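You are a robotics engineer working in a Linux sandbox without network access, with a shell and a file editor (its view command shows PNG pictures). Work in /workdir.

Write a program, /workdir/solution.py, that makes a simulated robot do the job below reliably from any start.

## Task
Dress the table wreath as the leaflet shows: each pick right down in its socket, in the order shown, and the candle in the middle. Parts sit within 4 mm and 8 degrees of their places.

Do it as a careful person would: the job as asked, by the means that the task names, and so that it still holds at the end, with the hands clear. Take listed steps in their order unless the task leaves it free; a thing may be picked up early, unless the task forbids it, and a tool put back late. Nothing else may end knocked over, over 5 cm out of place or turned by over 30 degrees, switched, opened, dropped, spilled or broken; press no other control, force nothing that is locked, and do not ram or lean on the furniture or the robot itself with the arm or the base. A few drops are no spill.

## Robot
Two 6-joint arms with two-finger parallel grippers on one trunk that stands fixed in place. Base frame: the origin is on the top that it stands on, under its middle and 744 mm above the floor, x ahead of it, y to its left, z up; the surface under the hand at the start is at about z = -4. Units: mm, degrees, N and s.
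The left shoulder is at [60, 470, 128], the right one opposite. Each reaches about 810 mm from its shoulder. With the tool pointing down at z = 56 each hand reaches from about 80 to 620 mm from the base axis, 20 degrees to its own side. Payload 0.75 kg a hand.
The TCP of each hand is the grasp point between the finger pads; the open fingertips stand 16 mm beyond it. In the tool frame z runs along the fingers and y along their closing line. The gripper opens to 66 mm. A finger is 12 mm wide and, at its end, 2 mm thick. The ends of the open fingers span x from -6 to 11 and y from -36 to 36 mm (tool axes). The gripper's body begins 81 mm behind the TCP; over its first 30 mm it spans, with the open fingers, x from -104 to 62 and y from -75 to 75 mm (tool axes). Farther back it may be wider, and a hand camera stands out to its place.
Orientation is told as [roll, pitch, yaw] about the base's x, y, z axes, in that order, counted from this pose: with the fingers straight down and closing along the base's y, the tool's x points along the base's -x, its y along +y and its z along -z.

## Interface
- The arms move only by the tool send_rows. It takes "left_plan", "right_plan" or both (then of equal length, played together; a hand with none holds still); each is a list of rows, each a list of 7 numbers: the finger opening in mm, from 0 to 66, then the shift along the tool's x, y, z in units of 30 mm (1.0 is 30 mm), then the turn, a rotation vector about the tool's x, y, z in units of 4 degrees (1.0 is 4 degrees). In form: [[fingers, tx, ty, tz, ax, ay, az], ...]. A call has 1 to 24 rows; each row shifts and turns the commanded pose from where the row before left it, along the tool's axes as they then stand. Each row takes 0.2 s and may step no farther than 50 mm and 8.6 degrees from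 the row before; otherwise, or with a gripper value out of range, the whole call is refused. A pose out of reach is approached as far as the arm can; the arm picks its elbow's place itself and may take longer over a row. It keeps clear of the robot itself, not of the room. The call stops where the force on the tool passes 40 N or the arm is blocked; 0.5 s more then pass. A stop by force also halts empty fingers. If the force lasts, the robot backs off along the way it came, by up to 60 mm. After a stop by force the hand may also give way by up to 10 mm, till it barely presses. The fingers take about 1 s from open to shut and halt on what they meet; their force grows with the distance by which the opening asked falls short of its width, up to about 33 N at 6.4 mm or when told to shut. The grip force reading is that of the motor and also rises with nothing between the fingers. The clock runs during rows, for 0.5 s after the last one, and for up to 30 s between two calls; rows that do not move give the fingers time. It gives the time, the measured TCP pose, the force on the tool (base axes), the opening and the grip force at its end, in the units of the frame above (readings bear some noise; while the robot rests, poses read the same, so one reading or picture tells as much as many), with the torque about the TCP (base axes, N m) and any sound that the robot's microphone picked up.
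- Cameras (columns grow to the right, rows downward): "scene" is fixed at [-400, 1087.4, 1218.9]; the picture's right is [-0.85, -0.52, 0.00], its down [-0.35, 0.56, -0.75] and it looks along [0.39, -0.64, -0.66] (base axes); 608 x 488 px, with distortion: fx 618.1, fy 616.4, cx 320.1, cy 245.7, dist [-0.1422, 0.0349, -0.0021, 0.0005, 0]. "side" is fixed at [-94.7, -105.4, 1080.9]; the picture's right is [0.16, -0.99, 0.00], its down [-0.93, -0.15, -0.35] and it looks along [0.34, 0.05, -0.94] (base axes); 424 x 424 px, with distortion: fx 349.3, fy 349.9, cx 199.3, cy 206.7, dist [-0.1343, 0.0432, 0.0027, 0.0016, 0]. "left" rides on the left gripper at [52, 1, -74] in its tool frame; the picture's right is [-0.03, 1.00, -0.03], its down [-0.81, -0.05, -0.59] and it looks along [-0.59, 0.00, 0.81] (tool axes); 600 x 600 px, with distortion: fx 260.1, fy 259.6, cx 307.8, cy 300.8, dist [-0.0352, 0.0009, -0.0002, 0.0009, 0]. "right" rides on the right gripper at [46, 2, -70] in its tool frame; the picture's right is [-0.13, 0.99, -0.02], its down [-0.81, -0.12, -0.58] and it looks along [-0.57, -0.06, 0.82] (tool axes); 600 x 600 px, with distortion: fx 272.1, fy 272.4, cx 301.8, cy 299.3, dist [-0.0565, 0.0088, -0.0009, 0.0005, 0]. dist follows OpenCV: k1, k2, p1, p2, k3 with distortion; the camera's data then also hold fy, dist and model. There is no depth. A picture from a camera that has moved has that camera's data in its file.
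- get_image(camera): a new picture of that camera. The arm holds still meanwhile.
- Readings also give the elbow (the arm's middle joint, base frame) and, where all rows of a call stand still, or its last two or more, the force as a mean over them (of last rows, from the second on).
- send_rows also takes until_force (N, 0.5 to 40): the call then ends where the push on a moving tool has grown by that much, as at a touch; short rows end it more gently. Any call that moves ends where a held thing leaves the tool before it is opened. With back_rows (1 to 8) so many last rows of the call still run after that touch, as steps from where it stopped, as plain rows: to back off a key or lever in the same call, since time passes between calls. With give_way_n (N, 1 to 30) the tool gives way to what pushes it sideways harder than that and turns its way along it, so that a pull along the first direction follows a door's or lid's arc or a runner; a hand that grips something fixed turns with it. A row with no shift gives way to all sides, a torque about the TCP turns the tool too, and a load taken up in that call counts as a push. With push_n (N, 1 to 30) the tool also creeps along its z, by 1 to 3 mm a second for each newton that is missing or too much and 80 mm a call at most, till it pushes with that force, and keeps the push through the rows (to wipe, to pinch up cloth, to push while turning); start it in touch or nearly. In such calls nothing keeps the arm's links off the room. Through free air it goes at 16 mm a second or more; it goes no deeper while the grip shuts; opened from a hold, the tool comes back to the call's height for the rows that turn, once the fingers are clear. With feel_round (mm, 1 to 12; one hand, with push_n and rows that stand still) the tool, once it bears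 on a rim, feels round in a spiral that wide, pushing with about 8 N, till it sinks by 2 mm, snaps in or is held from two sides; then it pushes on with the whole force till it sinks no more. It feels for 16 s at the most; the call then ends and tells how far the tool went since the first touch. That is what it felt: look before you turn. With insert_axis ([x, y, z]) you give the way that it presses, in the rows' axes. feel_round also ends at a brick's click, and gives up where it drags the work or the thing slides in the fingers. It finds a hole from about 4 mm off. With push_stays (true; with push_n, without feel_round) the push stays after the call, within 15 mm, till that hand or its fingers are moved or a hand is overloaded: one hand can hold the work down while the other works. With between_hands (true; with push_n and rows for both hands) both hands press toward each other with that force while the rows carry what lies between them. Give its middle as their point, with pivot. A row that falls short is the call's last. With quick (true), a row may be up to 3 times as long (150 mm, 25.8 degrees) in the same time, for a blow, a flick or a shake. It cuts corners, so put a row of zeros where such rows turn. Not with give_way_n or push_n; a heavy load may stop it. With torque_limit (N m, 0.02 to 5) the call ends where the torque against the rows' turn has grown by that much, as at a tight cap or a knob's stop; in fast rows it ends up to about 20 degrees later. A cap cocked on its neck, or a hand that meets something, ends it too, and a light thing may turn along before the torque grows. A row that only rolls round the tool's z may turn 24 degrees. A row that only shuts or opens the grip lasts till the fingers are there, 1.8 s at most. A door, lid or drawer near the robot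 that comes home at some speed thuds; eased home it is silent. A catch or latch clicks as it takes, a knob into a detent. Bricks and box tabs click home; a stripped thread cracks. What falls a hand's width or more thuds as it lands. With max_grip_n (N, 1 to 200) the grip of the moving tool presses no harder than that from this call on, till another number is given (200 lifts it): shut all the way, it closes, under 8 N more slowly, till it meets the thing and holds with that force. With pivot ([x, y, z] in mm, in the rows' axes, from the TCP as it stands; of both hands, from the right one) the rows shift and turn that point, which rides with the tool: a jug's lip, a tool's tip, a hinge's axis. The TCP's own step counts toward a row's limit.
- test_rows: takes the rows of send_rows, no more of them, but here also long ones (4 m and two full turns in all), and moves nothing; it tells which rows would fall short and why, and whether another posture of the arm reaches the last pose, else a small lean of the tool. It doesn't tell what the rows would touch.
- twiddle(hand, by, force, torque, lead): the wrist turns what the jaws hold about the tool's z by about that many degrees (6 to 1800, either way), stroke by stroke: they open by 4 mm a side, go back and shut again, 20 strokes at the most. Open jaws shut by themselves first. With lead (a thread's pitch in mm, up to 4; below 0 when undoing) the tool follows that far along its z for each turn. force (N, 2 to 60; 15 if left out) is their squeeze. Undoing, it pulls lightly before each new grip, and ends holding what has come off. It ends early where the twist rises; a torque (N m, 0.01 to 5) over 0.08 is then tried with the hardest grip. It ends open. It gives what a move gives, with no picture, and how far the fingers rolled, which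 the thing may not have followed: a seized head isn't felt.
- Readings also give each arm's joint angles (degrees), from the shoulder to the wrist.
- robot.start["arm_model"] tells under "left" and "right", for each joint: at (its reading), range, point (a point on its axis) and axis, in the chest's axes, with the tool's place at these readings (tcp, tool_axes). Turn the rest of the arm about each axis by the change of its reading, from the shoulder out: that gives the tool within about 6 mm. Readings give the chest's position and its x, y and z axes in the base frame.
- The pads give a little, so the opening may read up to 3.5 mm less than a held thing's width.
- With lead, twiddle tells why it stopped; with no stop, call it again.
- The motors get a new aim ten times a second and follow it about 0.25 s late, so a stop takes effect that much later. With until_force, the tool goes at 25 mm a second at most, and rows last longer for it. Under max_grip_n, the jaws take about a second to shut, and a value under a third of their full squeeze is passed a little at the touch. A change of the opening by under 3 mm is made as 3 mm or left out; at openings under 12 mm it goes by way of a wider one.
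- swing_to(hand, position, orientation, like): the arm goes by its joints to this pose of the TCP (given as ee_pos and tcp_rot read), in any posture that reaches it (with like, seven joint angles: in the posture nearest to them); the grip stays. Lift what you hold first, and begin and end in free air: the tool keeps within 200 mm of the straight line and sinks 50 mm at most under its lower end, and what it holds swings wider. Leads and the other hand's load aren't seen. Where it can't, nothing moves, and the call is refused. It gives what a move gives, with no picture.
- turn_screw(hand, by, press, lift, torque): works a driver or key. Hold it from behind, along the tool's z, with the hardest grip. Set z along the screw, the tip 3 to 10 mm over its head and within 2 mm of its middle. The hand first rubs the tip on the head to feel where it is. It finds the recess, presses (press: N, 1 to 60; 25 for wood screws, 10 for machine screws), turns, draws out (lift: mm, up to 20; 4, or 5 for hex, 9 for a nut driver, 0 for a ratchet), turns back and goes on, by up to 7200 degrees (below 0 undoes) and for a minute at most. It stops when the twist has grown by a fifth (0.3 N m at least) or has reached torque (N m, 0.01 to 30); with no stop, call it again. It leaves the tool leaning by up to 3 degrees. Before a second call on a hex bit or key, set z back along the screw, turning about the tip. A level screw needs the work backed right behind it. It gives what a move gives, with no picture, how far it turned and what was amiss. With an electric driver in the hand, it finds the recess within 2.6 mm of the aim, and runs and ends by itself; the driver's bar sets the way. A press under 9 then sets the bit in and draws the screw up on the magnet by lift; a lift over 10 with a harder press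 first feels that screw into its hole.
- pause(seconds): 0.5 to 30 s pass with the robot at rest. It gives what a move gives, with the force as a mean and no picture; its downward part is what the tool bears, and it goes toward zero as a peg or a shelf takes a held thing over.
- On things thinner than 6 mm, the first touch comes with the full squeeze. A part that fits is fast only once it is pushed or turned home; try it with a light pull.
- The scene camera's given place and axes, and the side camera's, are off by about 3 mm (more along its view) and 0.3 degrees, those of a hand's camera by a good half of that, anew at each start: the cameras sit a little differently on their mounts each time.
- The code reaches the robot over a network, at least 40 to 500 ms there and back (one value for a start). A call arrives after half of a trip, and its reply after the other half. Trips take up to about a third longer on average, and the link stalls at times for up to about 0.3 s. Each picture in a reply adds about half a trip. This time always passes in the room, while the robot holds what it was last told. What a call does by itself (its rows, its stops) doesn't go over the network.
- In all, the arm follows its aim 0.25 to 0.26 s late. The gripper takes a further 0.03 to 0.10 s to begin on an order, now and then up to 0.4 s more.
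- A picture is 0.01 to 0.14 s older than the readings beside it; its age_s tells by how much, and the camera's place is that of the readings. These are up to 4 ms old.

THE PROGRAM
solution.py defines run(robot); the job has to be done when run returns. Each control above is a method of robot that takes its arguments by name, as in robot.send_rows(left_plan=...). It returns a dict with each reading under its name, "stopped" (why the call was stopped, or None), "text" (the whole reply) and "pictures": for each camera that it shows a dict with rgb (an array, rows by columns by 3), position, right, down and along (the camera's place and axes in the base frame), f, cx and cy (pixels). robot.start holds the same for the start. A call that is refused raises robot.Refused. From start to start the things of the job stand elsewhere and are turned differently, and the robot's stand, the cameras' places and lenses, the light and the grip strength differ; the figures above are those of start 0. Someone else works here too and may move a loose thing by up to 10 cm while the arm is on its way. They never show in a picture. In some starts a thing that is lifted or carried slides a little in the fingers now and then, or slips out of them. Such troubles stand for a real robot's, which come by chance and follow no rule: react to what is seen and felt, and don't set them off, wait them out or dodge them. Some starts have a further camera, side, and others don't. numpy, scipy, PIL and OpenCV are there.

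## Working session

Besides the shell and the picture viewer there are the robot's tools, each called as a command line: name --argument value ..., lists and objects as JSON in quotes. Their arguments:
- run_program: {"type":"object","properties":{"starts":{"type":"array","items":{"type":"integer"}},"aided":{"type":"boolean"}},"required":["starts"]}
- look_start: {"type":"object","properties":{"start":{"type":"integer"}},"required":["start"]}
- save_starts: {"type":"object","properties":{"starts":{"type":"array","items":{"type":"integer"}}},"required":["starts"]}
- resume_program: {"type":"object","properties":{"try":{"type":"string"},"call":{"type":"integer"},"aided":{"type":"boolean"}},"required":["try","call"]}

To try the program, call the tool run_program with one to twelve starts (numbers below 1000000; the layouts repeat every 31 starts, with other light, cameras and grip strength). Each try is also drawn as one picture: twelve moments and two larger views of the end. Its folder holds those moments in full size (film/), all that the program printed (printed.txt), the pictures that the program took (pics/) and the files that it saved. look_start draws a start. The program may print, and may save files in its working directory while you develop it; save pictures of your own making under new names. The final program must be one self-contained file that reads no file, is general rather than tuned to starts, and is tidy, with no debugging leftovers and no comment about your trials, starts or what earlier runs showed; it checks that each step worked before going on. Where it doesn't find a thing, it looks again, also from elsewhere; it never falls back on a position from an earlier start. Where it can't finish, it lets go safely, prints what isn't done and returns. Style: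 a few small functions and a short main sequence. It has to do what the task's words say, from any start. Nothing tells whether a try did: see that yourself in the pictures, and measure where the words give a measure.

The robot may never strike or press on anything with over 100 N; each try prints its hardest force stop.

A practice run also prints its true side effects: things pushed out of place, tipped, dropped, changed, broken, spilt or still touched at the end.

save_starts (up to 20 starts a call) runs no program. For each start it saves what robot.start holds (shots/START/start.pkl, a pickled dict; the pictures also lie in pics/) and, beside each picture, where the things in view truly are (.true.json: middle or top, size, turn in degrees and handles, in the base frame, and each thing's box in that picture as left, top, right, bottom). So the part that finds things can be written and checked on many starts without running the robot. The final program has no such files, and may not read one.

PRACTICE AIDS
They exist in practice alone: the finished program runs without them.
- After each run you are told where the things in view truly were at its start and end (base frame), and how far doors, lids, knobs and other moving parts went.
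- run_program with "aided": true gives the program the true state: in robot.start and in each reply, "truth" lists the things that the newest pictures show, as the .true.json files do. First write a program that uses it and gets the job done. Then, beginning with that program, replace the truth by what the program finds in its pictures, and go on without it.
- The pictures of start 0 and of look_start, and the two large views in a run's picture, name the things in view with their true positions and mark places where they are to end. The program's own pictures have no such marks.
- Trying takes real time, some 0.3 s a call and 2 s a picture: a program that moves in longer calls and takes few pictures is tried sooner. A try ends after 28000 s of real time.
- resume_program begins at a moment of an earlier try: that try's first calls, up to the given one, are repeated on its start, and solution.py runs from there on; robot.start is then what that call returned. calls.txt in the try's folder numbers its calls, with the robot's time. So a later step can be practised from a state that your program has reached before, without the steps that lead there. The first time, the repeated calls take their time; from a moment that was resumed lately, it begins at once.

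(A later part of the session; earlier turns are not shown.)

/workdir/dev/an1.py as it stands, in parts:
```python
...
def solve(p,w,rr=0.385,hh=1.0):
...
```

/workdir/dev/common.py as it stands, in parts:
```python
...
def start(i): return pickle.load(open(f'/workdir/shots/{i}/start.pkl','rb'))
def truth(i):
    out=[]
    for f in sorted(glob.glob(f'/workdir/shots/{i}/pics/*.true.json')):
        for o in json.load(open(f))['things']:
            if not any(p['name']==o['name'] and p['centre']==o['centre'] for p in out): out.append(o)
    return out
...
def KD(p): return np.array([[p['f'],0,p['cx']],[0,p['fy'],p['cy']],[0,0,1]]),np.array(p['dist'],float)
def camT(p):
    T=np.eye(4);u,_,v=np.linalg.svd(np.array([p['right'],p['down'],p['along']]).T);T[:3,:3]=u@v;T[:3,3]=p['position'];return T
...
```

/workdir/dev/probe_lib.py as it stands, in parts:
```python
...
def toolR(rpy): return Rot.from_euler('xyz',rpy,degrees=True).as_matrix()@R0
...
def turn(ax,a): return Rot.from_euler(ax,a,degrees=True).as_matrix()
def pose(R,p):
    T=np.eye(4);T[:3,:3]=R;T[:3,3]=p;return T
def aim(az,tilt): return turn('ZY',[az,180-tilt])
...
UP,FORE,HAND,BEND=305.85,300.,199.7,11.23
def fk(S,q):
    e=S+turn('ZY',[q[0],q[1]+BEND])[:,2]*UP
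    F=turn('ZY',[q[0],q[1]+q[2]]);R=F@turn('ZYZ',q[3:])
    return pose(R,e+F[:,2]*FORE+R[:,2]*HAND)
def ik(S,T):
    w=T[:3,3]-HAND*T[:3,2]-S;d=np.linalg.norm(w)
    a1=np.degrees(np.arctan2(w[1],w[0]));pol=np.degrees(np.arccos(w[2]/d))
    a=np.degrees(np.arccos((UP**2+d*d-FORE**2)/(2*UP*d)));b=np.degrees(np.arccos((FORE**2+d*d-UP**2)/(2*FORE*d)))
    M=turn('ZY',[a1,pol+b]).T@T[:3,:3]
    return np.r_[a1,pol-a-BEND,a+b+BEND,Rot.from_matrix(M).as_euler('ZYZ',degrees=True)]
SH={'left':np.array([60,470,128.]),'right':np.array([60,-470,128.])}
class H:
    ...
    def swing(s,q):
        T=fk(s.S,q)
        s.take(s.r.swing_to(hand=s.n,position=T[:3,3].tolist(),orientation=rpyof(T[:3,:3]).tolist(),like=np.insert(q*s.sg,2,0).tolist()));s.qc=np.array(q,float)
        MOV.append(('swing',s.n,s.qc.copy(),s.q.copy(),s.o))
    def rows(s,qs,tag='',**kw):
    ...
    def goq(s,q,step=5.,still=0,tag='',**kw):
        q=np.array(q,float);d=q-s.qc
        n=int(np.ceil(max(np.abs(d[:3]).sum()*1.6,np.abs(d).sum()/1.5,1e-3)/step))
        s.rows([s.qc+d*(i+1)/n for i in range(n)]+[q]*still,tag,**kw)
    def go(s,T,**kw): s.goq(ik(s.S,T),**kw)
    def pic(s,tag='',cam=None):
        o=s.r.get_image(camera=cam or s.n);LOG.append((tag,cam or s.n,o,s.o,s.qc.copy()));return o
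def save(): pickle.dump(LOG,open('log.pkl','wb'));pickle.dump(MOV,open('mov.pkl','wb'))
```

run_program --starts '[3,5]' --aided true

```text
start 3: the program ran to its end; ended at 573 s after 350 calls; force stops 0; side effects: none; picture: runs/004_start3/film.png
truly, at the start (base frame, mm): straw wreath middle [321.0, -18.0, 24.0], turned -105.0 degrees; pumpkin pick middle [264.0, -425.0, 32.0], turned 79.0 degrees; pine cone pick middle [112.0, -273.0, 15.0], turned 45.0 degrees; gourd pick middle [387.0, 284.0, 37.0], turned 42.0 degrees; heather pick middle [387.0, -229.0, 50.0], turned 48.0 degrees; pumpkin pick middle [313.0, -309.0, 35.0], turned 66.0 degrees; pine cone pick middle [366.0, 209.0, 44.0], turned 64.0 degrees; gourd pick middle [279.0, 415.0, 33.0], turned -109.0 degrees; heather pick middle [386.0, 158.0, 24.0], turned -168.0 degrees; pumpkin pick middle [386.0, -309.0, 35.0], turned 58.0 degrees; pine cone pick middle [582.0, 258.0, 15.0], turned -91.0 degrees; gourd pick middle [295.0, 228.0, 37.0], turned -18.0 degrees; heather pick middle [316.0, -228.0, 50.0], turned -19.0 degrees; pillar candle middle [157.0, -171.0, 39.0], turned 109.0 degrees; pick holder middle [313.0, -269.0, 13.0], turned -90.0 degrees; pick holder middle [377.0, 246.0, 13.0], turned -106.0 degrees
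truly, at the end (base frame, mm): straw wreath middle [321.0, -18.0, 24.0], turned -105.0 degrees; pumpkin pick middle [264.0, -425.0, 32.0], turned 79.0 degrees; pine cone pick middle [112.0, -273.0, 15.0], turned 45.0 degrees; gourd pick middle [387.0, 284.0, 37.0], turned 42.0 degrees; heather pick middle [387.0, -229.0, 50.0], turned 48.0 degrees; pumpkin pick middle [313.0, -309.0, 35.0], turned 66.0 degrees; pine cone pick middle [366.0, 209.0, 44.0], turned 64.0 degrees; gourd pick middle [279.0, 415.0, 33.0], turned -109.0 degrees; heather pick middle [386.0, 158.0, 24.0], turned -168.0 degrees; pumpkin pick middle [386.0, -309.0, 35.0], turned 58.0 degrees; pine cone pick middle [582.0, 258.0, 15.0], turned -91.0 degrees; gourd pick middle [295.0, 228.0, 37.0], turned -18.0 degrees; heather pick middle [316.0, -228.0, 50.0], turned -19.0 degrees; pillar candle middle [157.0, -171.0, 39.0], turned 109.0 degrees; pick holder middle [313.0, -269.0, 13.0], turned -90.0 degrees; pick holder middle [377.0, 246.0, 13.0], turned -106.0 degrees

start 5: the program ran to its end; ended at 460 s after 348 calls; force stops 0; side effects: none; picture: runs/004_start5/film.png
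truly, at the start (base frame, mm): straw wreath middle [342.0, 2.0, 16.0], turned -111.0 degrees; pumpkin pick middle [162.0, 316.0, 24.0], turned -165.0 degrees; pine cone pick middle [226.0, -439.0, 6.0], turned -171.0 degrees; gourd pick middle [453.0, 249.0, 30.0], turned 155.0 degrees; heather pick middle [437.0, -235.0, 44.0], turned 26.0 degrees; pumpkin pick middle [354.0, -315.0, 29.0], turned 115.0 degrees; pine cone pick middle [376.0, 257.0, 37.0], turned 25.0 degrees; gourd pick middle [122.0, -83.0, 26.0], turned -100.0 degrees; heather pick middle [529.0, 238.0, 44.0], turned -176.0 degrees; pumpkin pick middle [540.0, 323.0, 29.0], turned -152.0 degrees; pine cone pick middle [431.0, -320.0, 37.0], turned 171.0 degrees; gourd pick middle [462.0, 331.0, 30.0], turned 174.0 degrees; heather pick middle [360.0, -229.0, 44.0], turned -2.0 degrees; pillar candle middle [139.0, -320.0, 32.0], turned 120.0 degrees; pick holder middle [356.0, -273.0, 4.0], turned -94.0 degrees; leaflet middle [655.0, -33.0, 132.0], turned -99.0 degrees
truly, at the end (base frame, mm): straw wreath middle [342.0, 2.0, 16.0], turned -111.0 degrees; pumpkin pick middle [162.0, 316.0, 24.0], turned -165.0 degrees; pine cone pick middle [226.0, -439.0, 6.0], turned -171.0 degrees; gourd pick middle [453.0, 249.0, 30.0], turned 155.0 degrees; heather pick middle [437.0, -235.0, 44.0], turned 26.0 degrees; pumpkin pick middle [354.0, -315.0, 29.0], turned 115.0 degrees; pine cone pick middle [376.0, 257.0, 37.0], turned 25.0 degrees; gourd pick middle [122.0, -83.0, 26.0], turned -100.0 degrees; heather pick middle [529.0, 238.0, 44.0], turned -176.0 degrees; pumpkin pick middle [540.0, 323.0, 29.0], turned -152.0 degrees; pine cone pick middle [431.0, -320.0, 37.0], turned 171.0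 degrees; gourd pick middle [462.0, 331.0, 30.0], turned 174.0 degrees; heather pick middle [360.0, -229.0, 44.0], turned -2.0 degrees; pillar candle middle [139.0, -320.0, 32.0], turned 120.0 degrees; pick holder middle [356.0, -273.0, 4.0], turned -94.0 degrees; pick holder middle [457.0, 290.0, 4.0], turned -96.0 degrees
```

```bash
cd /workdir/dev; cat ../runs/004_start3/printed.txt | head; python3 -c "
from common import *
for r in (3,5):
  M=pickle.load(open(f'../runs/004_start{r}/mov.pkl','rb'))
  if r==3:
    for m in M[:22]: print(m[0],m[1][0],np.round(m[2]).astype(int),m[3]-m[2],m[4]['t'])
  for h in ('left',) if r==3 else ('right',):
    for j in range(6):
      print(h,j,np.array([(m[3]-m[2])[j] for m in M if m[0]==f'j{j}' and m[1]==h]))
"
cat > an2.py <<'E'
from common import *
from an1 import solve
for r in (3,5):
  L=pickle.load(open(f'../runs/004_start{r}/log.pkl','rb'));w=truth(r)[0]
  for tag,c,o,st,qc in L:
    p=o['pictures'][c];res=solve(p,w)
    if res is None or tag=='cal' or c!=('left' if r==3 else 'right'): continue
    E=res[0]@np.linalg.inv(camT(p));tcp=np.array(st[c+'_ee_pos'])
    print(tag,c,res[1].sum(),round(res[3],2),'dTCP',E[:3,:3]@tcp+E[:3,3]-tcp,'dR',Rot.from_matrix(E[:3,:3]).as_rotvec(degrees=True))
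E
python3 an2.py
```

```text
swing l [-53  24  49   0 108 -53] [ 0.02  0.51 -0.13  0.05  0.35 -0.06] 1.0
 l [  0 -30 110   0  90   0] [-0.28  1.01  0.15  0.04  0.03 -0.28] 14.5
swing r [52 16 69  0 95 52] [-0.04  0.26  0.05  0.03 -0.04 -0.04] 15.6
 r [  0 -30 110   0  90   0] [ 0.1   1.    0.08  0.12  0.11 -0.1 ] 26.4
cal l [-60  16  63  -3  93  17] [ 0.06 -0.04  1.17  0.14 -0.18 -0.27] 39.2
cal l [-58   1 100  -4  45 137] [-0.19  1.98  0.23  0.24 -0.02 -0.17] 47.8
cal l [-38 -15 115 -32  57  59] [-0.26  1.54  0.09  0.42 -0.18  0.11] 54.2
cal l [-55 -24 123 -10  45  16] [ 0.13  1.53 -0.1  -0.25  0.36  0.37] 58.8
cal l [-71  23  51   7  99 -43] [-0.02 -0.02  1.3  -0.1  -0.51  0.06] 70.1
cal l [-51   8  81  -8  67  83] [-0.14  2.4  -0.16 -0.03  0.47 -0.29] 79.0
cal l [-86  -9 108  30  59 -59] [ 0.24  1.78 -0.08 -0.67  0.11  0.31] 88.9
cal l [-64  20  71   5  77 106] [-0.23  0.38  0.58  0.03 -0.16 -0.17] 99.4
cal l [-60  26  58  -2  88  14] [-0.19  0.39  0.66 -0.07 -0.03  0.14] 104.7
cal l [-73  17  65   9  85 -99] [ 0.    2.46 -0.03 -0.23  0.24  0.35] 110.6
cal l [-64  27  58   3  91 -39] [-0.16  0.27  0.81 -0.12 -0.13 -0.16] 115.1
cal l [ -60   -3   94   -7   55 -126] [-0.31  2.02 -0.07  0.33  0.6  -0.19] 123.4
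cal l [-65 -20 123   2  39  -3] [-0.34  1.51 -0.04  0.43  0.46 -0.68] 131.5
cal l [-67  31  52   8  86 -83] [-0.1   0.34  0.93 -0.   -0.08  0.02] 142.1
cal l [-77  -3 100  23  64 -53] [-0.13  1.98 -0.07 -0.21  0.32 -0.47] 150.7
cal l [-54  -6 111 -14  42  43] [-0.6   1.56  0.34  0.79 -0.03 -1.06] 158.6
 l [-62  12  88   0  60   0] [-0.15 -0.15  1.27  0.04 -0.32  0.16] 163.9
j0 l [-59  12  88   0  60   0] [-0.55  0.1   0.94  0.23 -0.03 -0.4 ] 165.0
left 0 [-0.55 -0.4  -0.14 -0.16 -0.24 -0.2  -0.05 -0.06 -0.11 -0.19 -0.19 -0.49 -0.27 -0.25 -0.3  -0.51 -0.38 -0.48 -0.06]
left 1 [-0.    0.26  0.52  0.81  1.12  1.46  1.75  2.07  2.35  2.17  2.17  1.9   1.63  1.31  0.97  0.67  0.38  0.08  2.12]
left 2 [ 0.14  0.29  0.57  0.69  1.03  0.88  0.86  0.88  0.95  1.    1.03  0.73  0.43  0.24  0.17  0.2  -0.08  0.19  1.1 ]
left 3 [-0.21 -0.13  0.18  0.18  0.4   0.39  0.42  0.29  0.21  0.15  0.03 -0.31 -0.1   0.11 -0.07  0.13 -0.05  0.27  0.37]
left 4 [-0.22  0.03  0.33  0.36  0.46  0.46  0.25  0.48  0.01  0.73  0.42 -0.09  0.03 -0.27 -0.36 -0.31 -0.54  0.02  0.58]
left 5 [-0.22 -0.25  0.05 -0.1  -0.02  0.27 -0.15  0.08  0.13  0.45  0.45  0.15 -0.14 -0.47 -0.49 -0.79 -0.41 -0.6   0.05]
right 0 [-0.25 -0.12  0.18  0.13  0.13  0.13  0.21  0.16  0.21  0.29  0.27 -0.08  0.04 -0.08 -0.07  0.05 -0.14 -0.21  0.08]
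right 1 [-0.11  0.16  0.51  0.76  1.07  1.35  1.67  1.97  2.28  2.37  2.37  2.07  1.78  1.48  1.17  0.85  0.53  0.25  2.25]
right 2 [ 0.2   0.36  0.66  0.65  0.77  0.76  0.71  0.67  0.42  0.51  0.41  0.07 -0.07 -0.31  0.2   0.04 -0.21  0.31  0.91]
right 3 [-0.11 -0.04  0.26  0.19  0.36  0.27  0.08  0.26  0.04  0.01  0.01 -0.1  -0.2  -0.22  0.04 -0.27 -0.17 -0.04  0.52]
right 4 [-0.19 -0.08  0.22  0.45  0.28  0.44  0.15  0.47  0.49  0.37  0.39 -0.   -0.3  -0.44 -0.41 -0.32 -0.44 -0.75  0.23]
right 5 [-0.53 -0.4  -0.1  -0.35 -0.05  0.15  0.43 -0.25  0.05  0.21  0.21 -0.35 -0.26 -0.56 -0.72 -0.61 -0.63 -0.66 -0.31]
j0 left 10 0.23 dTCP [-2.71  0.18  3.03] dR [-1.03  0.31  2.54]
j0 left 12 0.21 dTCP [-2.87  0.21  2.96] dR [-1.07  0.39  2.52]
j1 left 10 0.22 dTCP [-2.73  0.06  2.63] dR [-0.94  0.36  2.57]
j1 left 10 0.2 dTCP [-2.9  -0.06  2.78] dR [-0.96  0.31  2.59]
j2 left 10 0.22 dTCP [-3.21  0.02  2.41] dR [-0.94  0.23  2.6 ]
j2 left 10 0.2 dTCP [-2.77  0.01  2.6 ] dR [-0.96  0.35  2.59]
j3 left 10 0.15 dTCP [-2.96 -0.06  2.71] dR [-1.    0.33  2.53]
j3 left 10 0.25 dTCP [-2.97  0.22  2.63] dR [-1.01  0.32  2.6 ]
j4 left 10 0.2 dTCP [-2.91  0.16  2.39] dR [-0.98  0.21  2.56]
j4 left 10 0.3 dTCP [-2.84 -0.02  2.85] dR [-0.98  0.33  2.56]
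j5 left 10 0.19 dTCP [-2.92  0.02  2.56] dR [-0.96  0.34  2.58]
j5 left 10 0.2 dTCP [-3.23  0.11  2.6 ] dR [-0.99  0.3   2.59]
j0 right 10 0.15 dTCP [1.3  1.26 7.1 ] dR [-2.33 -4.84  1.56]
j1 right 11 0.26 dTCP [1.16 1.21 7.48] dR [-2.38 -4.89  1.6 ]
j1 right 11 0.25 dTCP [0.89 1.5  6.98] dR [-2.45 -4.86  1.53]
j2 right 9 0.25 dTCP [1.86 1.17 6.99] dR [-2.39 -4.74  1.81]
j2 right 10 0.21 dTCP [1.47 1.24 6.89] dR [-2.37 -4.76  1.56]
j3 right 10 0.1 dTCP [1.06 0.77 6.2 ] dR [-2.58 -4.77  1.55]
j3 right 10 0.18 dTCP [1.23 1.12 7.09] dR [-2.4  -4.83  1.54]
j4 right 10 0.16 dTCP [1.21 1.01 6.93] dR [-2.37 -4.82  1.52]
j5 right 11 0.21 dTCP [1.04 1.24 7.23] dR [-2.41 -4.84  1.49]
j5 right 10 0.18 dTCP [1.18 1.19 7.28] dR [-2.39 -4.77  1.52]
```

```bash
cd /workdir/dev && cat > an3.py <<'E'
from common import *
from an1 import solve
from probe_lib import fk,ik,SH,pose,turn,UP,FORE,HAND,BEND
from scipy.optimize import least_squares
def load(path,r):
    L=pickle.load(open(path,'rb'));w=truth(r)[0];V=[]
    for tag,c,o,st,*_ in L:
        if tag!='cal': continue
        p=o['pictures'][c];res=solve(p,w)
        if res is None or res[3]>0.4: continue
        T=pose(toolR(st[c+'_tcp_rot']),st[c+'_ee_pos'])
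        V.append(dict(c=c,q=ik(SH[c],T),T=T,C=camT(p),ok=res[1],uv=res[2],KD=KD(p),Ct=res[0]))
    return V,w
def lever(q):
    e=turn('ZY',[q[0],q[1]+BEND])[:,2]*UP;F=turn('ZY',[q[0],q[1]+q[2]]);G=F@turn('Z',q[3]);R=F@turn('ZYZ',q[3:])
    f=F[:,2]*FORE;h=R[:,2]*HAND;g=np.array([0,0,-1.])
    return np.array([0,np.cross(e+.55*f+.15*h,g)@F[:,1],np.cross(f+.27*h,g)@F[:,1],np.cross(h,g)@F[:,2],np.cross(h,g)@G[:,1],0])/300
def X(v): return pose(Rot.from_rotvec(v[3:],degrees=True).as_matrix(),v[:3])
def pred(v,a):
    q=v['q']+a[:6]+a[6:12]*lever(v['q'])
    S=SH[v['c']];B=pose(np.eye(3),S)@X(a[18:24])
    return B@fk(np.zeros(3),q)@X(a[12:18])@np.linalg.inv(v['T'])@v['C']
def fit(V,w,sig,wsig):
    def res(x,per=False):
        wx=x[48:];D=w['size'][0];a=np.radians(w['yaw']+wx[3]+30*np.arange(12));r=.385*D+wx[4]
        S=np.c_[w['centre'][0]+r*np.cos(a),w['centre'][1]+r*np.sin(a),np.full(12,w['foot_top_z'][0]+D*.1725)]+wx[:3]
        out=[]
        for v in V:
            Ti=np.linalg.inv(pred(v,x[:24] if v['c']=='left' else x[24:48]))
            uv=cv2.projectPoints(S,cv2.Rodrigues(Ti[:3,:3])[0],Ti[:3,3].copy(),*v['KD'])[0][:,0]
            out.append((uv-v['uv'])[v['ok']].ravel())
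        if per: return out
        return np.r_[np.concatenate(out)/0.4,x[:48]/np.r_[sig,sig],wx/wsig]
    x=least_squares(res,np.zeros(53),x_scale=np.r_[sig,sig,wsig]).x
    return x,np.sqrt((np.concatenate(res(x,True))**2).mean())
if __name__=='__main__':
  e=1e-4
  for path,r in (('../runs/003_start0/log.pkl',0),('../runs/004_start3/log.pkl',3),('../runs/004_start5/log.pkl',5)):
    V,w=load(path,r)
    for name,sig in (('offs+cam',[3]*6+[e]*6+[2,2,2,.2,.2,.2]+[e]*6),('+sag',[3]*6+[1]*6+[2,2,2,.2,.2,.2]+[e]*6),('+basepos',[3]*6+[1]*6+[2,2,2,.2,.2,.2]+[10]*3+[e]*3),('+tool',[3]*6+[1]*6+[10,10,10,3,3,3]+[e]*6),('all',[3]*6+[1]*6+[10,10,10,3,3,3]+[10]*3+[3]*3)):
        x,rms=fit(V,w,np.array(sig),np.array([.3,.3,5,.3,5]))
        print(r,len(V),name,round(rms,2),'wreath',x[48:])
        if name in('+tool','all'): print('   L',x[:24]);print('   R',x[24:48])
E
python3 an3.py
```

```text
0 19 offs+cam 0.26 wreath [ 0.95  1.61 -0.54  0.51 -1.77]
0 19 +sag 0.24 wreath [ 0.42  1.07  0.81  0.48 -1.78]
0 19 +basepos 0.22 wreath [ 0.    0.    0.22  0.07 -1.69]
0 19 +tool 0.24 wreath [ 0.42  1.06  0.73  0.48 -1.79]
   L [-0.21  0.18 -0.54  0.71  0.24 -0.18 -0.    0.04  0.33 -0.22 -0.11  0.   -0.98 -0.2   0.4  -0.17 -0.23 -0.18  0.   -0.    0.    0.   -0.   -0.  ]
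   R [-0.63 -0.76  1.1   2.36 -0.26 -0.71 -0.    0.32 -0.93  1.18  0.54 -0.    0.07 -1.28  0.38 -0.08  0.02 -0.71 -0.   -0.   -0.   -0.   -0.   -0.  ]
0 19 all 0.18 wreath [ 0.   -0.    0.21  0.07 -1.65]
   L [-0.33  1.41 -0.61  0.64  0.15 -0.22  0.    0.    0.35  0.08 -0.08  0.   -1.01 -0.33  0.16 -0.2  -0.12 -0.21  3.24  1.16  0.18 -0.86 -0.72 -0.33]
   R [-0.56 -0.59  0.73  2.44 -0.44 -0.74 -0.    0.01 -0.73  0.64 -0.11 -0.    0.17 -1.21 -1.88 -0.07 -0.   -0.74 -4.81 -0.83 -1.03 -0.46  0.12 -0.56]
3 32 offs+cam 0.3 wreath [-3.   -3.21 -0.42 -0.57 -1.38]
3 32 +sag 0.27 wreath [-1.42 -2.14 -2.39 -0.48 -1.36]
3 32 +basepos 0.21 wreath [-0.   -0.   -0.1  -0.06 -1.58]
3 32 +tool 0.27 wreath [-1.39 -2.14 -2.65 -0.48 -1.38]
   L [-0.04 -0.14  0.18 -0.63 -0.79 -0.97  0.    0.01  0.25  0.26  0.18  0.   -0.58 -1.67  1.25 -0.35 -0.27 -0.96  0.   -0.   -0.    0.   -0.   -0.  ]
   R [ 1.26  1.28  0.66 -5.06  0.56 -1.17  0.   -0.69 -0.98 -0.2   0.79 -0.   -0.15  0.26  2.25 -0.07 -0.05 -1.17  0.    0.    0.   -0.   -0.    0.  ]
3 32 all 0.2 wreath [-0.   -0.   -0.14 -0.05 -1.56]
   L [ 0.16  0.22 -0.21 -0.63 -0.65 -1.02  0.    0.02  0.5   0.21 -0.09  0.   -0.87 -1.61  0.31 -0.31 -0.23 -1.02 -1.64  0.26  0.33 -0.28 -0.31  0.15]
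   R [ 0.86  0.02  0.88 -5.16  0.76 -1.15  0.   -0.17 -0.61 -0.1  -0.02  0.   -0.11  0.25  0.14 -0.07 -0.07 -1.15  6.4   4.12  0.24 -0.31  0.09  0.86]
5 31 offs+cam 0.25 wreath [-2.77  0.86 -0.04  0.1  -1.66]
5 31 +sag 0.24 wreath [-1.5   0.65 -1.54  0.14 -1.71]
5 31 +basepos 0.21 wreath [-0.01  0.   -0.07 -0.04 -1.81]
5 31 +tool 0.24 wreath [-1.47  0.64 -1.41  0.15 -1.72]
   L [ 1.26  0.33  0.65 -1.78  1.95  0.3  -0.   -0.24 -0.77  0.1   0.39  0.   -0.15 -0.84  2.81 -0.03 -0.03  0.3   0.   -0.   -0.   -0.   -0.    0.  ]
   R [ 2.55  1.   -0.23 -6.36 -0.35  1.23 -0.   -0.36 -0.26 -0.38  0.18 -0.   -0.32 -1.93 -4.24 -0.16 -0.14  1.22  0.    0.    0.   -0.   -0.    0.  ]
5 31 all 0.2 wreath [-0.01  0.    0.06 -0.02 -1.81]
   L [ 0.51  0.31  0.8  -1.77  1.95  0.26  0.    0.04 -0.6   0.56  0.36  0.   -0.27 -0.61  2.46  0.04  0.02  0.26  4.13 -1.21  0.97 -0.39 -0.32  0.52]
   R [ 1.37  0.54 -0.16 -6.35 -0.12  1.43 -0.   -0.14 -0.12 -0.14 -0.16  0.   -0.59 -1.81 -5.09 -0.18 -0.06  1.4   3.89  0.3  -1.21  0.   -0.24  1.38]
```

```bash
cd /workdir/dev && python3 - <<'E'
from an3 import *
V,w=load('../runs/004_start3/log.pkl',3);e=1e-4
x,rms=fit(V,w,np.array([3]*6+[1]*6+[2,2,2,.2,.2,.2]+[5]*3+[e]*3),np.array([.3,.3,.5,.3,5]))
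open('cal3.py','w').write(f"CAL={{'left':np.array({np.round(x[:24],4).tolist()}),'right':np.array({np.round(x[24:48],4).tolist()})}}\nWX=np.array({x[48:].tolist()})\n")
print(x,rms)
from probe_lib import *
# friction model
for j in range(6):
  A=[];b=[]
  for r in (3,5):
    M=pickle.load(open(f'../runs/004_start{r}/mov.pkl','rb'))
    for p,m in zip(M,M[1:]):
        if m[0]=='cal' and p[1]==m[1] and abs(m[2][j]-p[2][j])>3:
            s=np.sign(m[2][j]-p[2][j]);l=lever(m[3])[j]
            A.append([l,s,s*abs(l),1]);b.append((m[3]-m[2])[j])
  c=np.linalg.lstsq(np.array(A),np.array(b),rcond=None)[0];print(j,c,np.std(np.array(A)@c-b).round(2))
E
cat > probe2.py <<'E'
def lever(q):
    e=turn('ZY',[q[0],q[1]+BEND])[:,2]*UP;F=turn('ZY',[q[0],q[1]+q[2]]);G=F@turn('Z',q[3]);R=F@turn('ZYZ',q[3:])
    f=F[:,2]*FORE;h=R[:,2]*HAND;g=np.array([0,0,-1.])
    return np.array([0,np.cross(e+.55*f+.15*h,g)@F[:,1],np.cross(f+.27*h,g)@F[:,1],np.cross(h,g)@F[:,2],np.cross(h,g)@G[:,1],0])/300
def true(h,q):
    a=CAL[h.n];return fk(h.S+a[18:21],q+a[:6]+a[6:12]*lever(q))
def joints(h,T):
    a=CAL[h.n];q=ik(h.S+a[18:21],T)-a[:6];return q-a[6:12]*lever(q)
def lag(q,s):
    l=lever(q)
    return np.array([0,1.,.42,.3,.3,0])*l-s*(np.array([.15,.1,.1,.2,.3,.25])+np.array([0,.8,.33,0,0,0])*abs(l))
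def line(h,T,step=15,tag='',**kw):
    A=true(h,h.q);n=max(1,int(np.ceil(np.linalg.norm(T[:3,3]-A[:3,3])/step)));rv=Rot.from_matrix(A[:3,:3].T@T[:3,:3]).as_rotvec()
    qs=[];prev=h.q;c=h.qc
    for i in range(1,n+1):
        q=joints(h,pose(A[:3,:3]@Rot.from_rotvec(rv*i/n).as_matrix(),A[:3,3]+(T[:3,3]-A[:3,3])*i/n))
        d=q-prev;s=np.clip(d/np.array([.04,.04,.05,.12,.12,.2]),-1,1)
        qs.append(q-lag(q,s));prev=q
    h.rows(qs,tag,**kw)
    return true(h,h.q)[:3,3]-T[:3,3]
def servo(h,T,tol=.6,n=5):
    es=[]
    for i in range(n):
        e=line(h,T,tag='servo');es.append(e.round(1).tolist())
        if np.linalg.norm(e[:2])<tol and abs(e[2])<1.5: break
    print('  servo',es)
def grip(h,g,**kw):
    h.g=g;h.rows([h.qc]*2,'grip',**kw);print('  grip',h.o[h.n+'_opening'],h.o[h.n+'_finger_force'])
def find(o,name,p):
    c=[t for t in o['truth'] if t['name'].startswith(name)];return min(c,key=lambda t:np.linalg.norm(np.array(t['centre'])-p))
def st(h,name):
    T=true(h,h.q);t=find(h.o,name,T[:3,3]);return f"tcp {T[:3,3].round(1)} F {h.o[h.n+'_contact_force']} part {t['centre']} t{t['tilt']} y{t['yaw']} op {h.o[h.n+'_opening']}"
def up(T,d): return pose(T[:3,:3],T[:3,3]+(d if np.ndim(d) else np.array([0,0,d])))
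E
cd ..; cat dev/probe_lib.py dev/cal3.py dev/probe2.py > solution.py; cat >> solution.py <<'E'
def run(robot):
  try:
    L=H(robot,'left');R=H(robot,'right')
    w=robot.start['truth'][0];s=w['size'][0]/290;a=np.radians(w['yaw']+WX[3]+30*np.arange(12));r=.385*w['size'][0]+WX[4]
    S=np.c_[w['centre'][0]+r*np.cos(a),w['centre'][1]+r*np.sin(a),np.full(12,w['foot_top_z'][0]+50*s)]+WX[:3]
    for h in (L,R): h.swing(h.q)
    L.go(pose(aim(-75,20),[230,120,170]),step=7);grip(L,0);L.pic('closed')
    for name,p,zc,az,k in (('pump',[313,-309,35],43,20,0),('heath',[316,-228,50],74,40,10)):
        t=find(robot.start,name,p);G=pose(aim(az,25),[p[0],p[1],3+zc*s])
        R.g=60;R.goq(joints(R,up(G,100)),step=7);line(R,up(G,40));servo(R,G);R.pic('pre')
        grip(R,0);print(st(R,name));R.pic('held');line(R,up(G,110));print(st(R,name))
        L.goq(joints(L,pose(aim(-65,45),[250,-5,165])),step=7)
        for azz in (10,50):
            R.goq(joints(R,pose(aim(azz,25),[310,-150,165])),step=7);L.pic('show');print(st(R,name))
        R.pic('show')
        L.goq(joints(L,pose(aim(-65,15),[250,20,150])),step=7)
        P=pose(aim(45,25),S[k]+[0,0,zc*s]);line(R,up(P,15))
        for off in [(0,0),(2,0),(-2,0),(0,2),(0,-2),(4,0),(-4,0),(0,4),(0,-4)]:
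            Q=up(P,np.array([*off,0]));print(name,'off',off)
            servo(R,up(Q,4))
            if off==(0,0): L.pic('hover');R.pic('hover');print(st(R,name))
            e=line(R,up(Q,-7),step=2);print('  e',e,st(R,name))
            if off in((0,0),(4,0)): L.pic('down')
            line(R,up(Q,8))
        servo(R,up(P,4));e=line(R,up(P,-20),step=3);print('  e',e,st(R,name));L.pic('in')
        grip(R,58);print(st(R,name));line(R,up(P,110));print(st(R,name),S[k]);L.pic('done')
  finally: save()
E
```

```text
[ 0.3  -0.13 -0.21 -0.63 -0.6  -1.93 -0.    0.01  0.49 -0.06 -0.24  0.   -0.77 -1.64 -0.27 -0.33 -0.25 -0.01 -1.27  0.19  0.03  0.   -0.    0.    1.63  0.37  1.03 -5.17
  0.73 -2.3  -0.   -0.21 -0.76  0.04  0.07 -0.   -0.17  0.27  0.42 -0.06 -0.06 -0.01  5.58  4.34  0.54 -0.   -0.    0.   -0.02 -0.02 -0.01 -0.14 -1.58] 0.20710663546854755
0 [ 0.   -0.15  0.   -0.03] 0.14
1 [ 0.87 -0.51 -0.52  0.32] 0.16
2 [ 1.61  0.35 -0.79 -1.17] 0.31
3 [ 0.75 -0.04 -0.75  0.05] 0.19
4 [ 0.1  -0.26  0.12 -0.01] 0.24
5 [ 0.   -0.26  0.   -0.06] 0.19
```

run_program --starts '[3]' --aided true

```text
start 3: the program crashed; ended at 163 s after 111 calls; force stops 1, the hardest at 40 N; side effects: pick heather2 is still touched; picture: runs/005_start3/film.png
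truly, at the start (base frame, mm): straw wreath middle [321.0, -18.0, 24.0], turned -105.0 degrees; pumpkin pick middle [264.0, -425.0, 32.0], turned 79.0 degrees; pine cone pick middle [112.0, -273.0, 15.0], turned 45.0 degrees; gourd pick middle [387.0, 284.0, 37.0], turned 42.0 degrees; heather pick middle [387.0, -229.0, 50.0], turned 48.0 degrees; pumpkin pick middle [313.0, -309.0, 35.0], turned 66.0 degrees; pine cone pick middle [366.0, 209.0, 44.0], turned 64.0 degrees; gourd pick middle [279.0, 415.0, 33.0], turned -109.0 degrees; heather pick middle [386.0, 158.0, 24.0], turned -168.0 degrees; pumpkin pick middle [386.0, -309.0, 35.0], turned 58.0 degrees; pine cone pick middle [582.0, 258.0, 15.0], turned -91.0 degrees; gourd pick middle [295.0, 228.0, 37.0], turned -18.0 degrees; heather pick middle [316.0, -228.0, 50.0], turned -19.0 degrees; pillar candle middle [157.0, -171.0, 39.0], turned 109.0 degrees; pick holder middle [313.0, -269.0, 13.0], turned -90.0 degrees; pick holder middle [377.0, 246.0, 13.0], turned -106.0 degrees
truly, at the end (base frame, mm): straw wreath middle [320.0, -20.0, 24.0], turned -105.0 degrees; pumpkin pick middle [264.0, -425.0, 32.0], turned 79.0 degrees; pine cone pick middle [112.0, -273.0, 15.0], turned 45.0 degrees; gourd pick middle [387.0, 284.0, 37.0], turned 42.0 degrees; heather pick middle [387.0, -229.0, 50.0], turned 48.0 degrees; pumpkin pick middle [292.0, -123.0, 51.0], turned 90.0 degrees; pine cone pick middle [366.0, 209.0, 44.0], turned 64.0 degrees; gourd pick middle [279.0, 415.0, 33.0], turned -109.0 degrees; heather pick middle [386.0, 158.0, 24.0], turned -168.0 degrees; pumpkin pick middle [386.0, -309.0, 35.0], turned 58.0 degrees; pine cone pick middle [582.0, 258.0, 15.0], turned -91.0 degrees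; gourd pick middle [295.0, 228.0, 37.0], turned -18.0 degrees; heather pick middle [272.0, -75.0, 114.0], turned -29.0 degrees; pillar candle middle [157.0, -171.0, 39.0], turned 109.0 degrees; pick holder middle [313.0, -270.0, 13.0], turned -90.0 degrees; pick holder middle [377.0, 246.0, 13.0], turned -106.0 degrees
 t8 y92.0 op 39.6
pump off (0, 4)
  servo [[1.3, 0.8, -0.1], [1.5, -0.0, -0.6], [0.5, 0.2, -1.0]]
  e [1.81 0.79 3.73] tcp [ 294.7 -116.9   86.5] F [1.1, -1.5, 8.1] part [294.0, -118.0, 78.0] t10 y93.0 op 39.5
pump off (0, -4)
  servo [[0.1, 0.8, -3.9], [-0.6, -1.0, -4.3], [-0.2, -0.3, -2.8], [0.1, 0.5, -1.8], [0.1, -0.1, -2.0]]
  e [1.75 2.6  5.31] tcp [ 294.7 -123.1   88.1] F [-0.8, -1.7, 11.5] part [294.0, -124.0, 80.0] t13 y93.0 op 39.5
  servo [[1.1, 0.9, -0.4], [0.9, 0.0, -1.5], [0.7, -0.4, -1.8], [0.1, -0.5, -2.0], [1.0, 0.0, -0.6]]
  e [3.33 4.04 8.83] tcp [ 296.3 -117.6   78.6] F [-1.4, -1.9, 18.8] part [295.0, -119.0, 71.0] t13 y93.0 op 39.5
  grip 58.5 0.0
tcp [ 294.7 -120.7   69.1] F [0.7, 0.8, 2.9] part [292.0, -123.0, 51.0] t0 y90.0 op 58.5
tcp [ 294.2 -121.   196.9] F [0.7, 0.4, -4.1] part [292.0, -123.0, 51.0] t0 y90.0 op 58.5 [ 292.94 -121.66   47.79]
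  servo [[1.7, 0.7, 0.5], [2.2, 0.4, 0.3], [1.6, 0.9, 0.3], [1.6, 0.9, 0.3], [1.6, 0.9, 0.3]]
  grip 33.3 27.1
tcp [ 317.2 -226.4   75.7] F [3.4, 1.0, -0.2] part [316.0, -228.0, 50.0] t6 y-19.0 op 33.3
tcp [ 317.6 -226.9  181.8] F [0.0, 0.3, -3.9] part [316.0, -228.0, 155.0] t6 y-19.0 op 33.3
tcp [ 310.2 -152.6  159.4] F [-2.9, -6.2, -2.9] part [308.0, -154.0, 133.0] t6 y-49.0 op 33.3
tcp [ 310.5 -148.8  152.2] F [3.5, 6.4, 1.1] part [309.0, -151.0, 126.0] t8 y-9.0 op 33.3
!!  stopped in row 10 (right hand): the force on the tool passed its limit at 40 N (the readings are from after the stop) (hand on the other arm); the commanded pose is now the measured one []
heath off (0, 0)
Traceback (most recent call last):
  File "solution.py", line 105, in run
    servo(R,up(Q,4))
    ~~~~~^^^^^^^^^^^
  File "solution.py", line 76, in servo
    e=line(h,T,tag='servo');es.append(e.round(1).tolist())
  File "solution.py", line 71, in line
    h.rows(qs,tag,**kw)
    ~~~~~~^^^^^^^^^^^^^
  File "solution.py", line 40, in rows
    s.take(s.r.send_rows(**{s.n+'_plan':rows[i:i+24]},**kw))
           ~~~~~~~~~~~~~^^^^^^^^^^^^^^^^^^^^^^^^^^^^^^^^^^^
Refused: row 1 steps farther than a row can; nothing moved
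```

```bash
cd /workdir; cat $(ls -d runs/* | tail -1)/printed.txt | sed 's/, /,/g; s/\.0\b//g; s/  */ /g'
```

```text
 grip 0 19.8
 servo [[0,1.1,1],[-1.1,-0.9,-1.1],[1,0.5,0.8],[0.8,0.2,0],[-0.7,-0.5,-0.8]]
 grip 39.8 26.9
tcp [ 312.1 -309.8 44.1] F [1.5,-1,0.1] part [313,-309,35] t1 y66 op 39.8
tcp [ 313.2 -308.1 151.5] F [0.6,0.5,-5.1] part [313,-308,141] t1 y67 op 39.8
tcp [ 309. -152.5 159.4] F [-2.9,-5.9,-3.5] part [310,-153,149] t1 y56 op 39.8
tcp [ 309.5 -149.4 152. ] F [4.1,6,0.5] part [310,-149,142] t2 y97 op 39.8
pump off (0,0)
 servo [[0.7,0,-0.7],[0.4,-0.8,-0.2],[-1.3,1.1,-0.3],[0.5,0.1,-0.2]]
tcp [ 293.5 -121.6 93.5] F [2.4,4.7,0] part [294,-121,84] t1 y91 op 39.8
 e [1.78 1.56 5.69] tcp [ 294.7 -120.1 88.4] F [-3,-4.6,11] part [295,-120,79] t2 y92 op 39.7
pump off (2,0)
 servo [[-0,0.1,0.7]]
 e [0.37 1.27 3.48] tcp [ 295.3 -120.4 86.2] F [-2.7,-2,11.4] part [295,-120,77] t4 y92 op 39.7
pump off (-2,0)
 servo [[0.9,0.4,-3.4],[-0.3,0.4,-3.9],[-0.7,-0.4,-3.7],[-0.5,-0.5,-3.7],[-0.5,-0.5,-3.7]]
 e [2.75 0.64 0.54] tcp [ 293.7 -121. 83.3] F [1.2,0.2,4.2] part [294,-121,74] t5 y92 op 39.7
pump off (0,2)
 servo [[-0,0.3,-0.5]]
 e [ 1.09 -0.18 -1.08] tcp [ 294. -119.8 81.7] F [0.9,1,4.9] part [294,-120,73] t7 y92 op 39.6
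pump off (0,-2)
 servo [[1.2,0.5,-3.6],[0.8,-1,-3.9],[0.6,-1,-3.7],[0.1,-0.5,-3.9],[-0.1,-0.4,-3.9]]
 e [1.08 2.79 1.76] tcp [ 294. -120.9 84.5] F [0.6,3.7,4.4] part [294,-121,75] t6 y92 op 39.6
pump off (4,0)
 servo [[-0.4,0.9,-0.8],[0.9,0.6,-0.8],[-0.1,-1.6,-2.9],[0.4,-0.6,-1.8],[-0.5,0.3,-1.7]]
 e [0.29 2.76 4.97] tcp [ 297.2 -118.9 87.7] F [-2.8,0,11.5] part [297,-119,79] t7 y92 op 39.6
pump off (-4,0)
 servo [[1.4,-0.1,-3.4],[-0.5,0.4,-3.8],[0.4,-0.4,-3.8],[0.5,-0.5,-3.8],[-1.1,-0,-3.9]]
 e [1.66 2.92 6.11] tcp [ 290.6 -118.7 88.9] F [-0.8,-0.9,12.9] part [290,-119,80] t8 y92 op 39.6
pump off (0,4)
 servo [[1.3,0.8,-0.1],[1.5,-0,-0.6],[0.5,0.2,-1]]
 e [1.81 0.79 3.73] tcp [ 294.7 -116.9 86.5] F [1.1,-1.5,8.1] part [294,-118,78] t10 y93 op 39.5
pump off (0,-4)
 servo [[0.1,0.8,-3.9],[-0.6,-1,-4.3],[-0.2,-0.3,-2.8],[0.1,0.5,-1.8],[0.1,-0.1,-2]]
 e [1.75 2.6 5.31] tcp [ 294.7 -123.1 88.1] F [-0.8,-1.7,11.5] part [294,-124,80] t13 y93 op 39.5
 servo [[1.1,0.9,-0.4],[0.9,0,-1.5],[0.7,-0.4,-1.8],[0.1,-0.5,-2],[1,0,-0.6]]
 e [3.33 4.04 8.83] tcp [ 296.3 -117.6 78.6] F [-1.4,-1.9,18.8] part [295,-119,71] t13 y93 op 39.5
 grip 58.5 0
tcp [ 294.7 -120.7 69.1] F [0.7,0.8,2.9] part [292,-123,51] t0 y90 op 58.5
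tcp [ 294.2 -121. 196.9] F [0.7,0.4,-4.1] part [292,-123,51] t0 y90 op 58.5 [ 292.94 -121.66 47.79]
 servo [[1.7,0.7,0.5],[2.2,0.4,0.3],[1.6,0.9,0.3],[1.6,0.9,0.3],[1.6,0.9,0.3]]
 grip 33.3 27.1
tcp [ 317.2 -226.4 75.7] F [3.4,1,-0.2] part [316,-228,50] t6 y-19 op 33.3
tcp [ 317.6 -226.9 181.8] F [0,0.3,-3.9] part [316,-228,155] t6 y-19 op 33.3
tcp [ 310.2 -152.6 159.4] F [-2.9,-6.2,-2.9] part [308,-154,133] t6 y-49 op 33.3
tcp [ 310.5 -148.8 152.2] F [3.5,6.4,1.1] part [309,-151,126] t8 y-9 op 33.3
!! stopped in row 10 (right hand): the force on the tool passed its limit at 40 N (the readings are from after the stop) (hand on the other arm); the commanded pose is now the measured one []
heath off (0,0)
Traceback (most recent call last):
 File "solution.py",line 105,in run
 servo(R,up(Q,4))
 ~~~~~^^^^^^^^^^^
 File "solution.py",line 76,in servo
 e=line(h,T,tag='servo');es.append(e.round(1).tolist())
 File "solution.py",line 71,in line
 h.rows(qs,tag,**kw)
 ~~~~~~^^^^^^^^^^^^^
 File "solution.py",line 40,in rows
 s.take(s.r.send_rows(**{s.n+'_plan':rows[i:i+24]},**kw))
 ~~~~~~~~~~~~~^^^^^^^^^^^^^^^^^^^^^^^^^^^^^^^^^^^
Refused: row 1 steps farther than a row can; nothing moved
```

```bash
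cd /workdir/dev && python3 -c "
from common import *
L=pickle.load(open('../runs/005_start3/log.pkl','rb'))
print([(i,l[0],l[1][0]) for i,l in enumerate(L)])
ims=[L[i][2]['pictures'][L[i][1]]['rgb'][:,:,::-1] for i in (0,3,6,7,14,16)]
cv2.imwrite('a.png',np.vstack([np.hstack(ims[:3]),np.hstack(ims[3:])]))
"
```

```text
[(0, 'closed', 'l'), (1, 'pre', 'r'), (2, 'held', 'r'), (3, 'show', 'l'), (4, 'show', 'l'), (5, 'show', 'r'), (6, 'hover', 'l'), (7, 'hover', 'r'), (8, 'down', 'l'), (9, 'down', 'l'), (10, 'in', 'l'), (11, 'done', 'l'), (12, 'pre', 'r'), (13, 'held', 'r'), (14, 'show', 'l'), (15, 'show', 'l'), (16, 'show', 'r')]
```

View /workdir/dev/a.png

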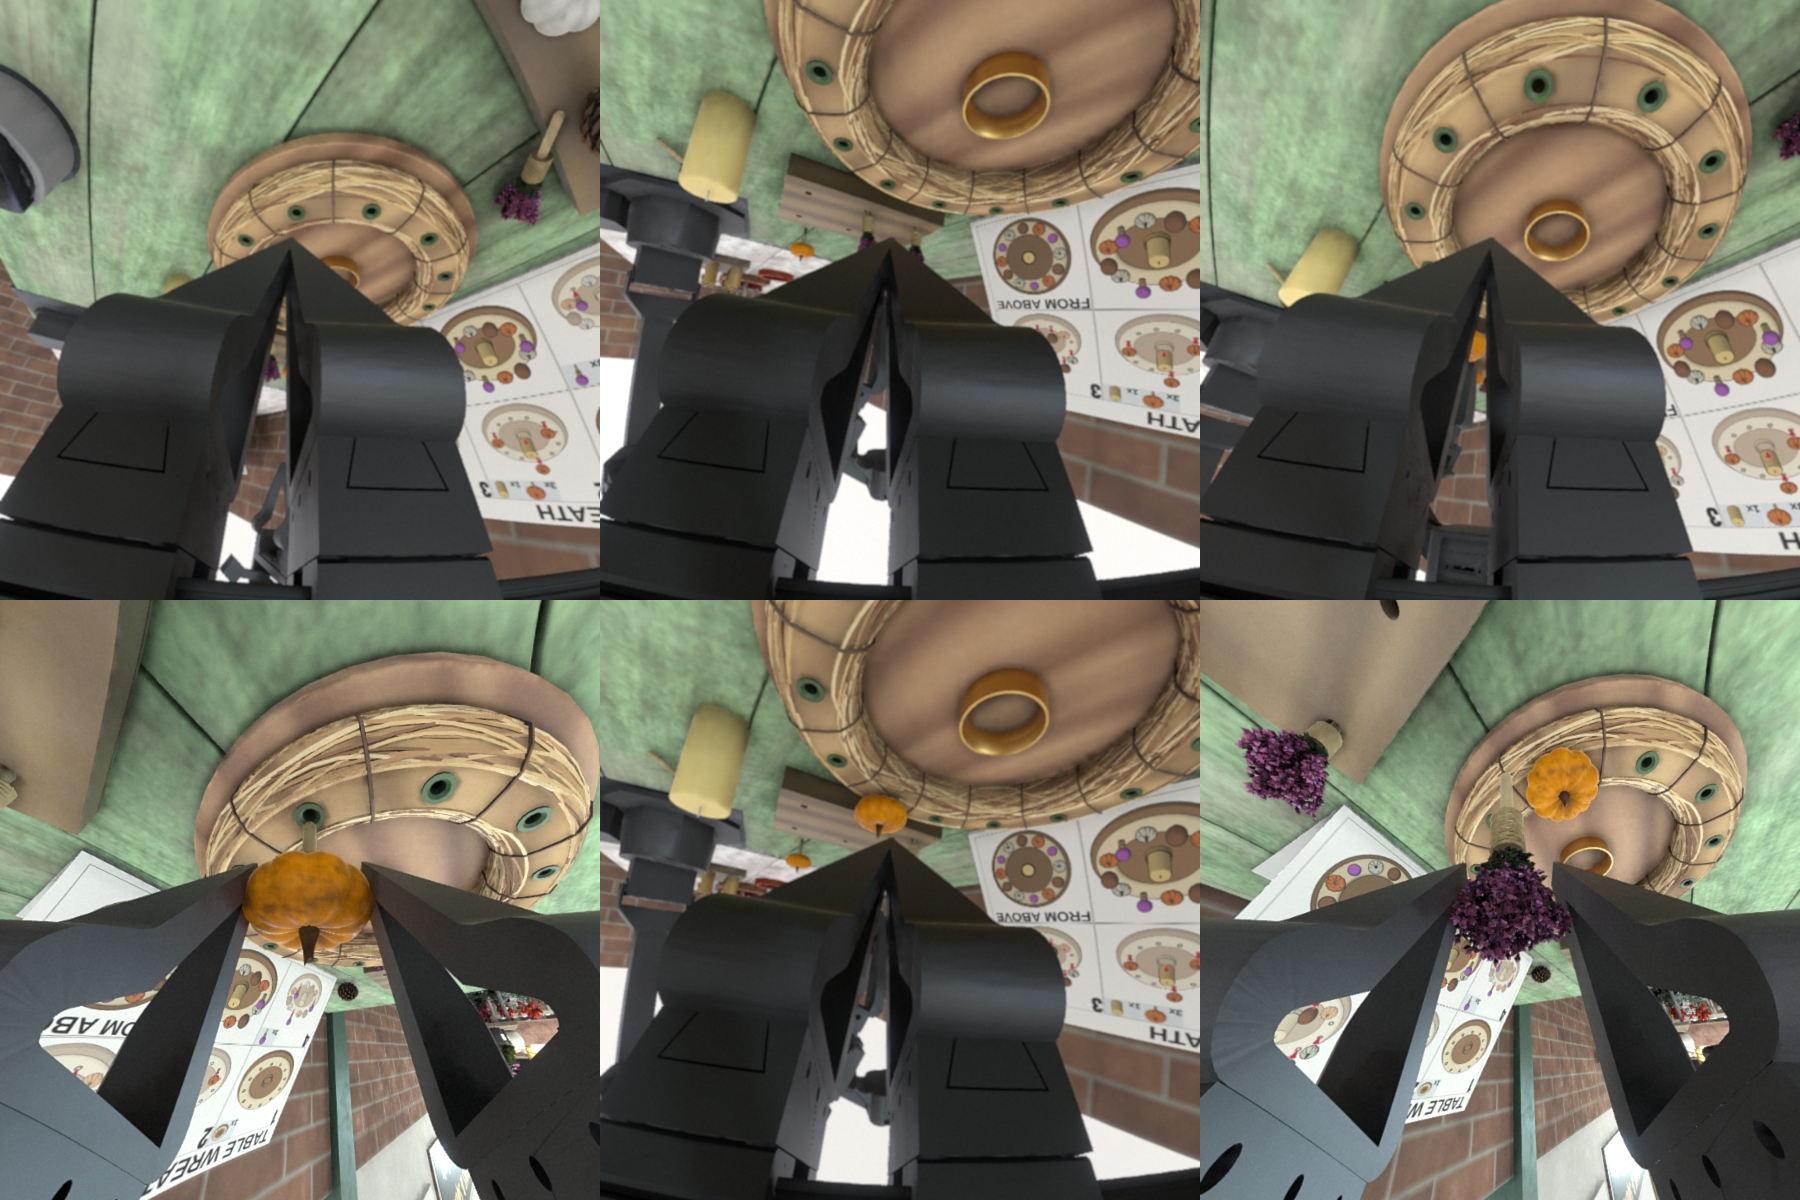

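```bash
cd /workdir; cat dev/probe_lib.py dev/cal3.py dev/probe2.py > solution.py; cat >> solution.py <<'E'
def run(robot):
  try:
    L=H(robot,'left');R=H(robot,'right')
    w=robot.start['truth'][0];s=w['size'][0]/290;a=np.radians(w['yaw']+WX[3]+30*np.arange(12));r=.385*w['size'][0]+WX[4]
    S=np.c_[w['centre'][0]+r*np.cos(a),w['centre'][1]+r*np.sin(a),np.full(12,w['foot_top_z'][0]+50*s)]+WX[:3]
    for h in (L,R): h.swing(h.q)
    L.goq(joints(L,pose(aim(-80,58),[260,110,240])),step=7)
    for az in (90,180,0,-75):
        R.goq(joints(R,pose(aim(az,0),[300,-130,190])),step=7);L.pic('gripper')
    R.goq(joints(R,pose(aim(80,58),[260,-150,240])),step=7)
    for az in (-90,0):
        L.goq(joints(L,pose(aim(az,0),[300,130,190])),step=7);R.pic('gripper')
    L.goq([0,-30,110,0,90,0],step=7)
    R.goq(joints(R,pose(aim(105,50),[200,100,180])),step=7);R.pic('base')
    R.goq(joints(R,pose(aim(170,45),[200,-20,180])),step=7);R.pic('mast')
    for h,name,p,zc,az,k in ((R,'pump',[313,-309,35],43,20,0),(R,'heath',[316,-228,50],74,40,10),(L,'gourd',[295,228,37],45,-40,7),(L,'pine',[366,209,44],52,-30,5)):
        o=L if h is R else R;sg=1 if h is R else -1
        G=pose(aim(az,25),[p[0],p[1],3+zc*s])
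        h.g=60;h.goq(joints(h,up(G,120)),step=7);line(h,up(G,40));servo(h,G)
        grip(h,0);h.pic('held');line(h,up(G,120))
        h.goq(joints(h,pose(aim(0,25),[270,-60*sg,190])),step=7);h.pic('own')
        o.goq(joints(o,pose(aim(-90*sg,55),[270,35*sg,150])),step=7);o.pic('show');print(st(o and h,name))
        o.goq([0,-30,110,0,90,0],step=7)
        P=pose(aim(45*sg,25),S[k]+[0,0,zc*s]);h.goq(joints(h,up(P,80)),step=7);line(h,up(P,15))
        for off in [(2,0),(0,-2.5),(-1.5,1.5)] if h is R else [(1,1)]:
            Q=up(P,np.array([*off,0]));print(name,'off',off)
            servo(h,up(Q,3),n=2)
            h.rows([h.qc]*3,push_n=6,feel_round=4,insert_axis=(Q[:3,:3].T@[0,0,-1]).tolist())
            print([x for x in h.o['text'].split('\n') if not x.startswith(('left_','right_','chest','right joints','left joints'))],st(h,name))
            h.qc=h.q.copy();line(h,up(Q,25));h.swing(h.q)
        servo(h,up(P,3),n=2);h.rows([h.qc]*3,push_n=6,feel_round=5,insert_axis=(Q[:3,:3].T@[0,0,-1]).tolist());h.qc=h.q.copy()
        grip(h,58);print(st(h,name));line(h,up(P,110));h.swing(h.q);print(st(h,name),S[k]);grip(h,66);h.pic('done')
        h.goq([0,-30,110,0,90,0],step=7)
  finally: save()
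E
```

```text
(no output)
```

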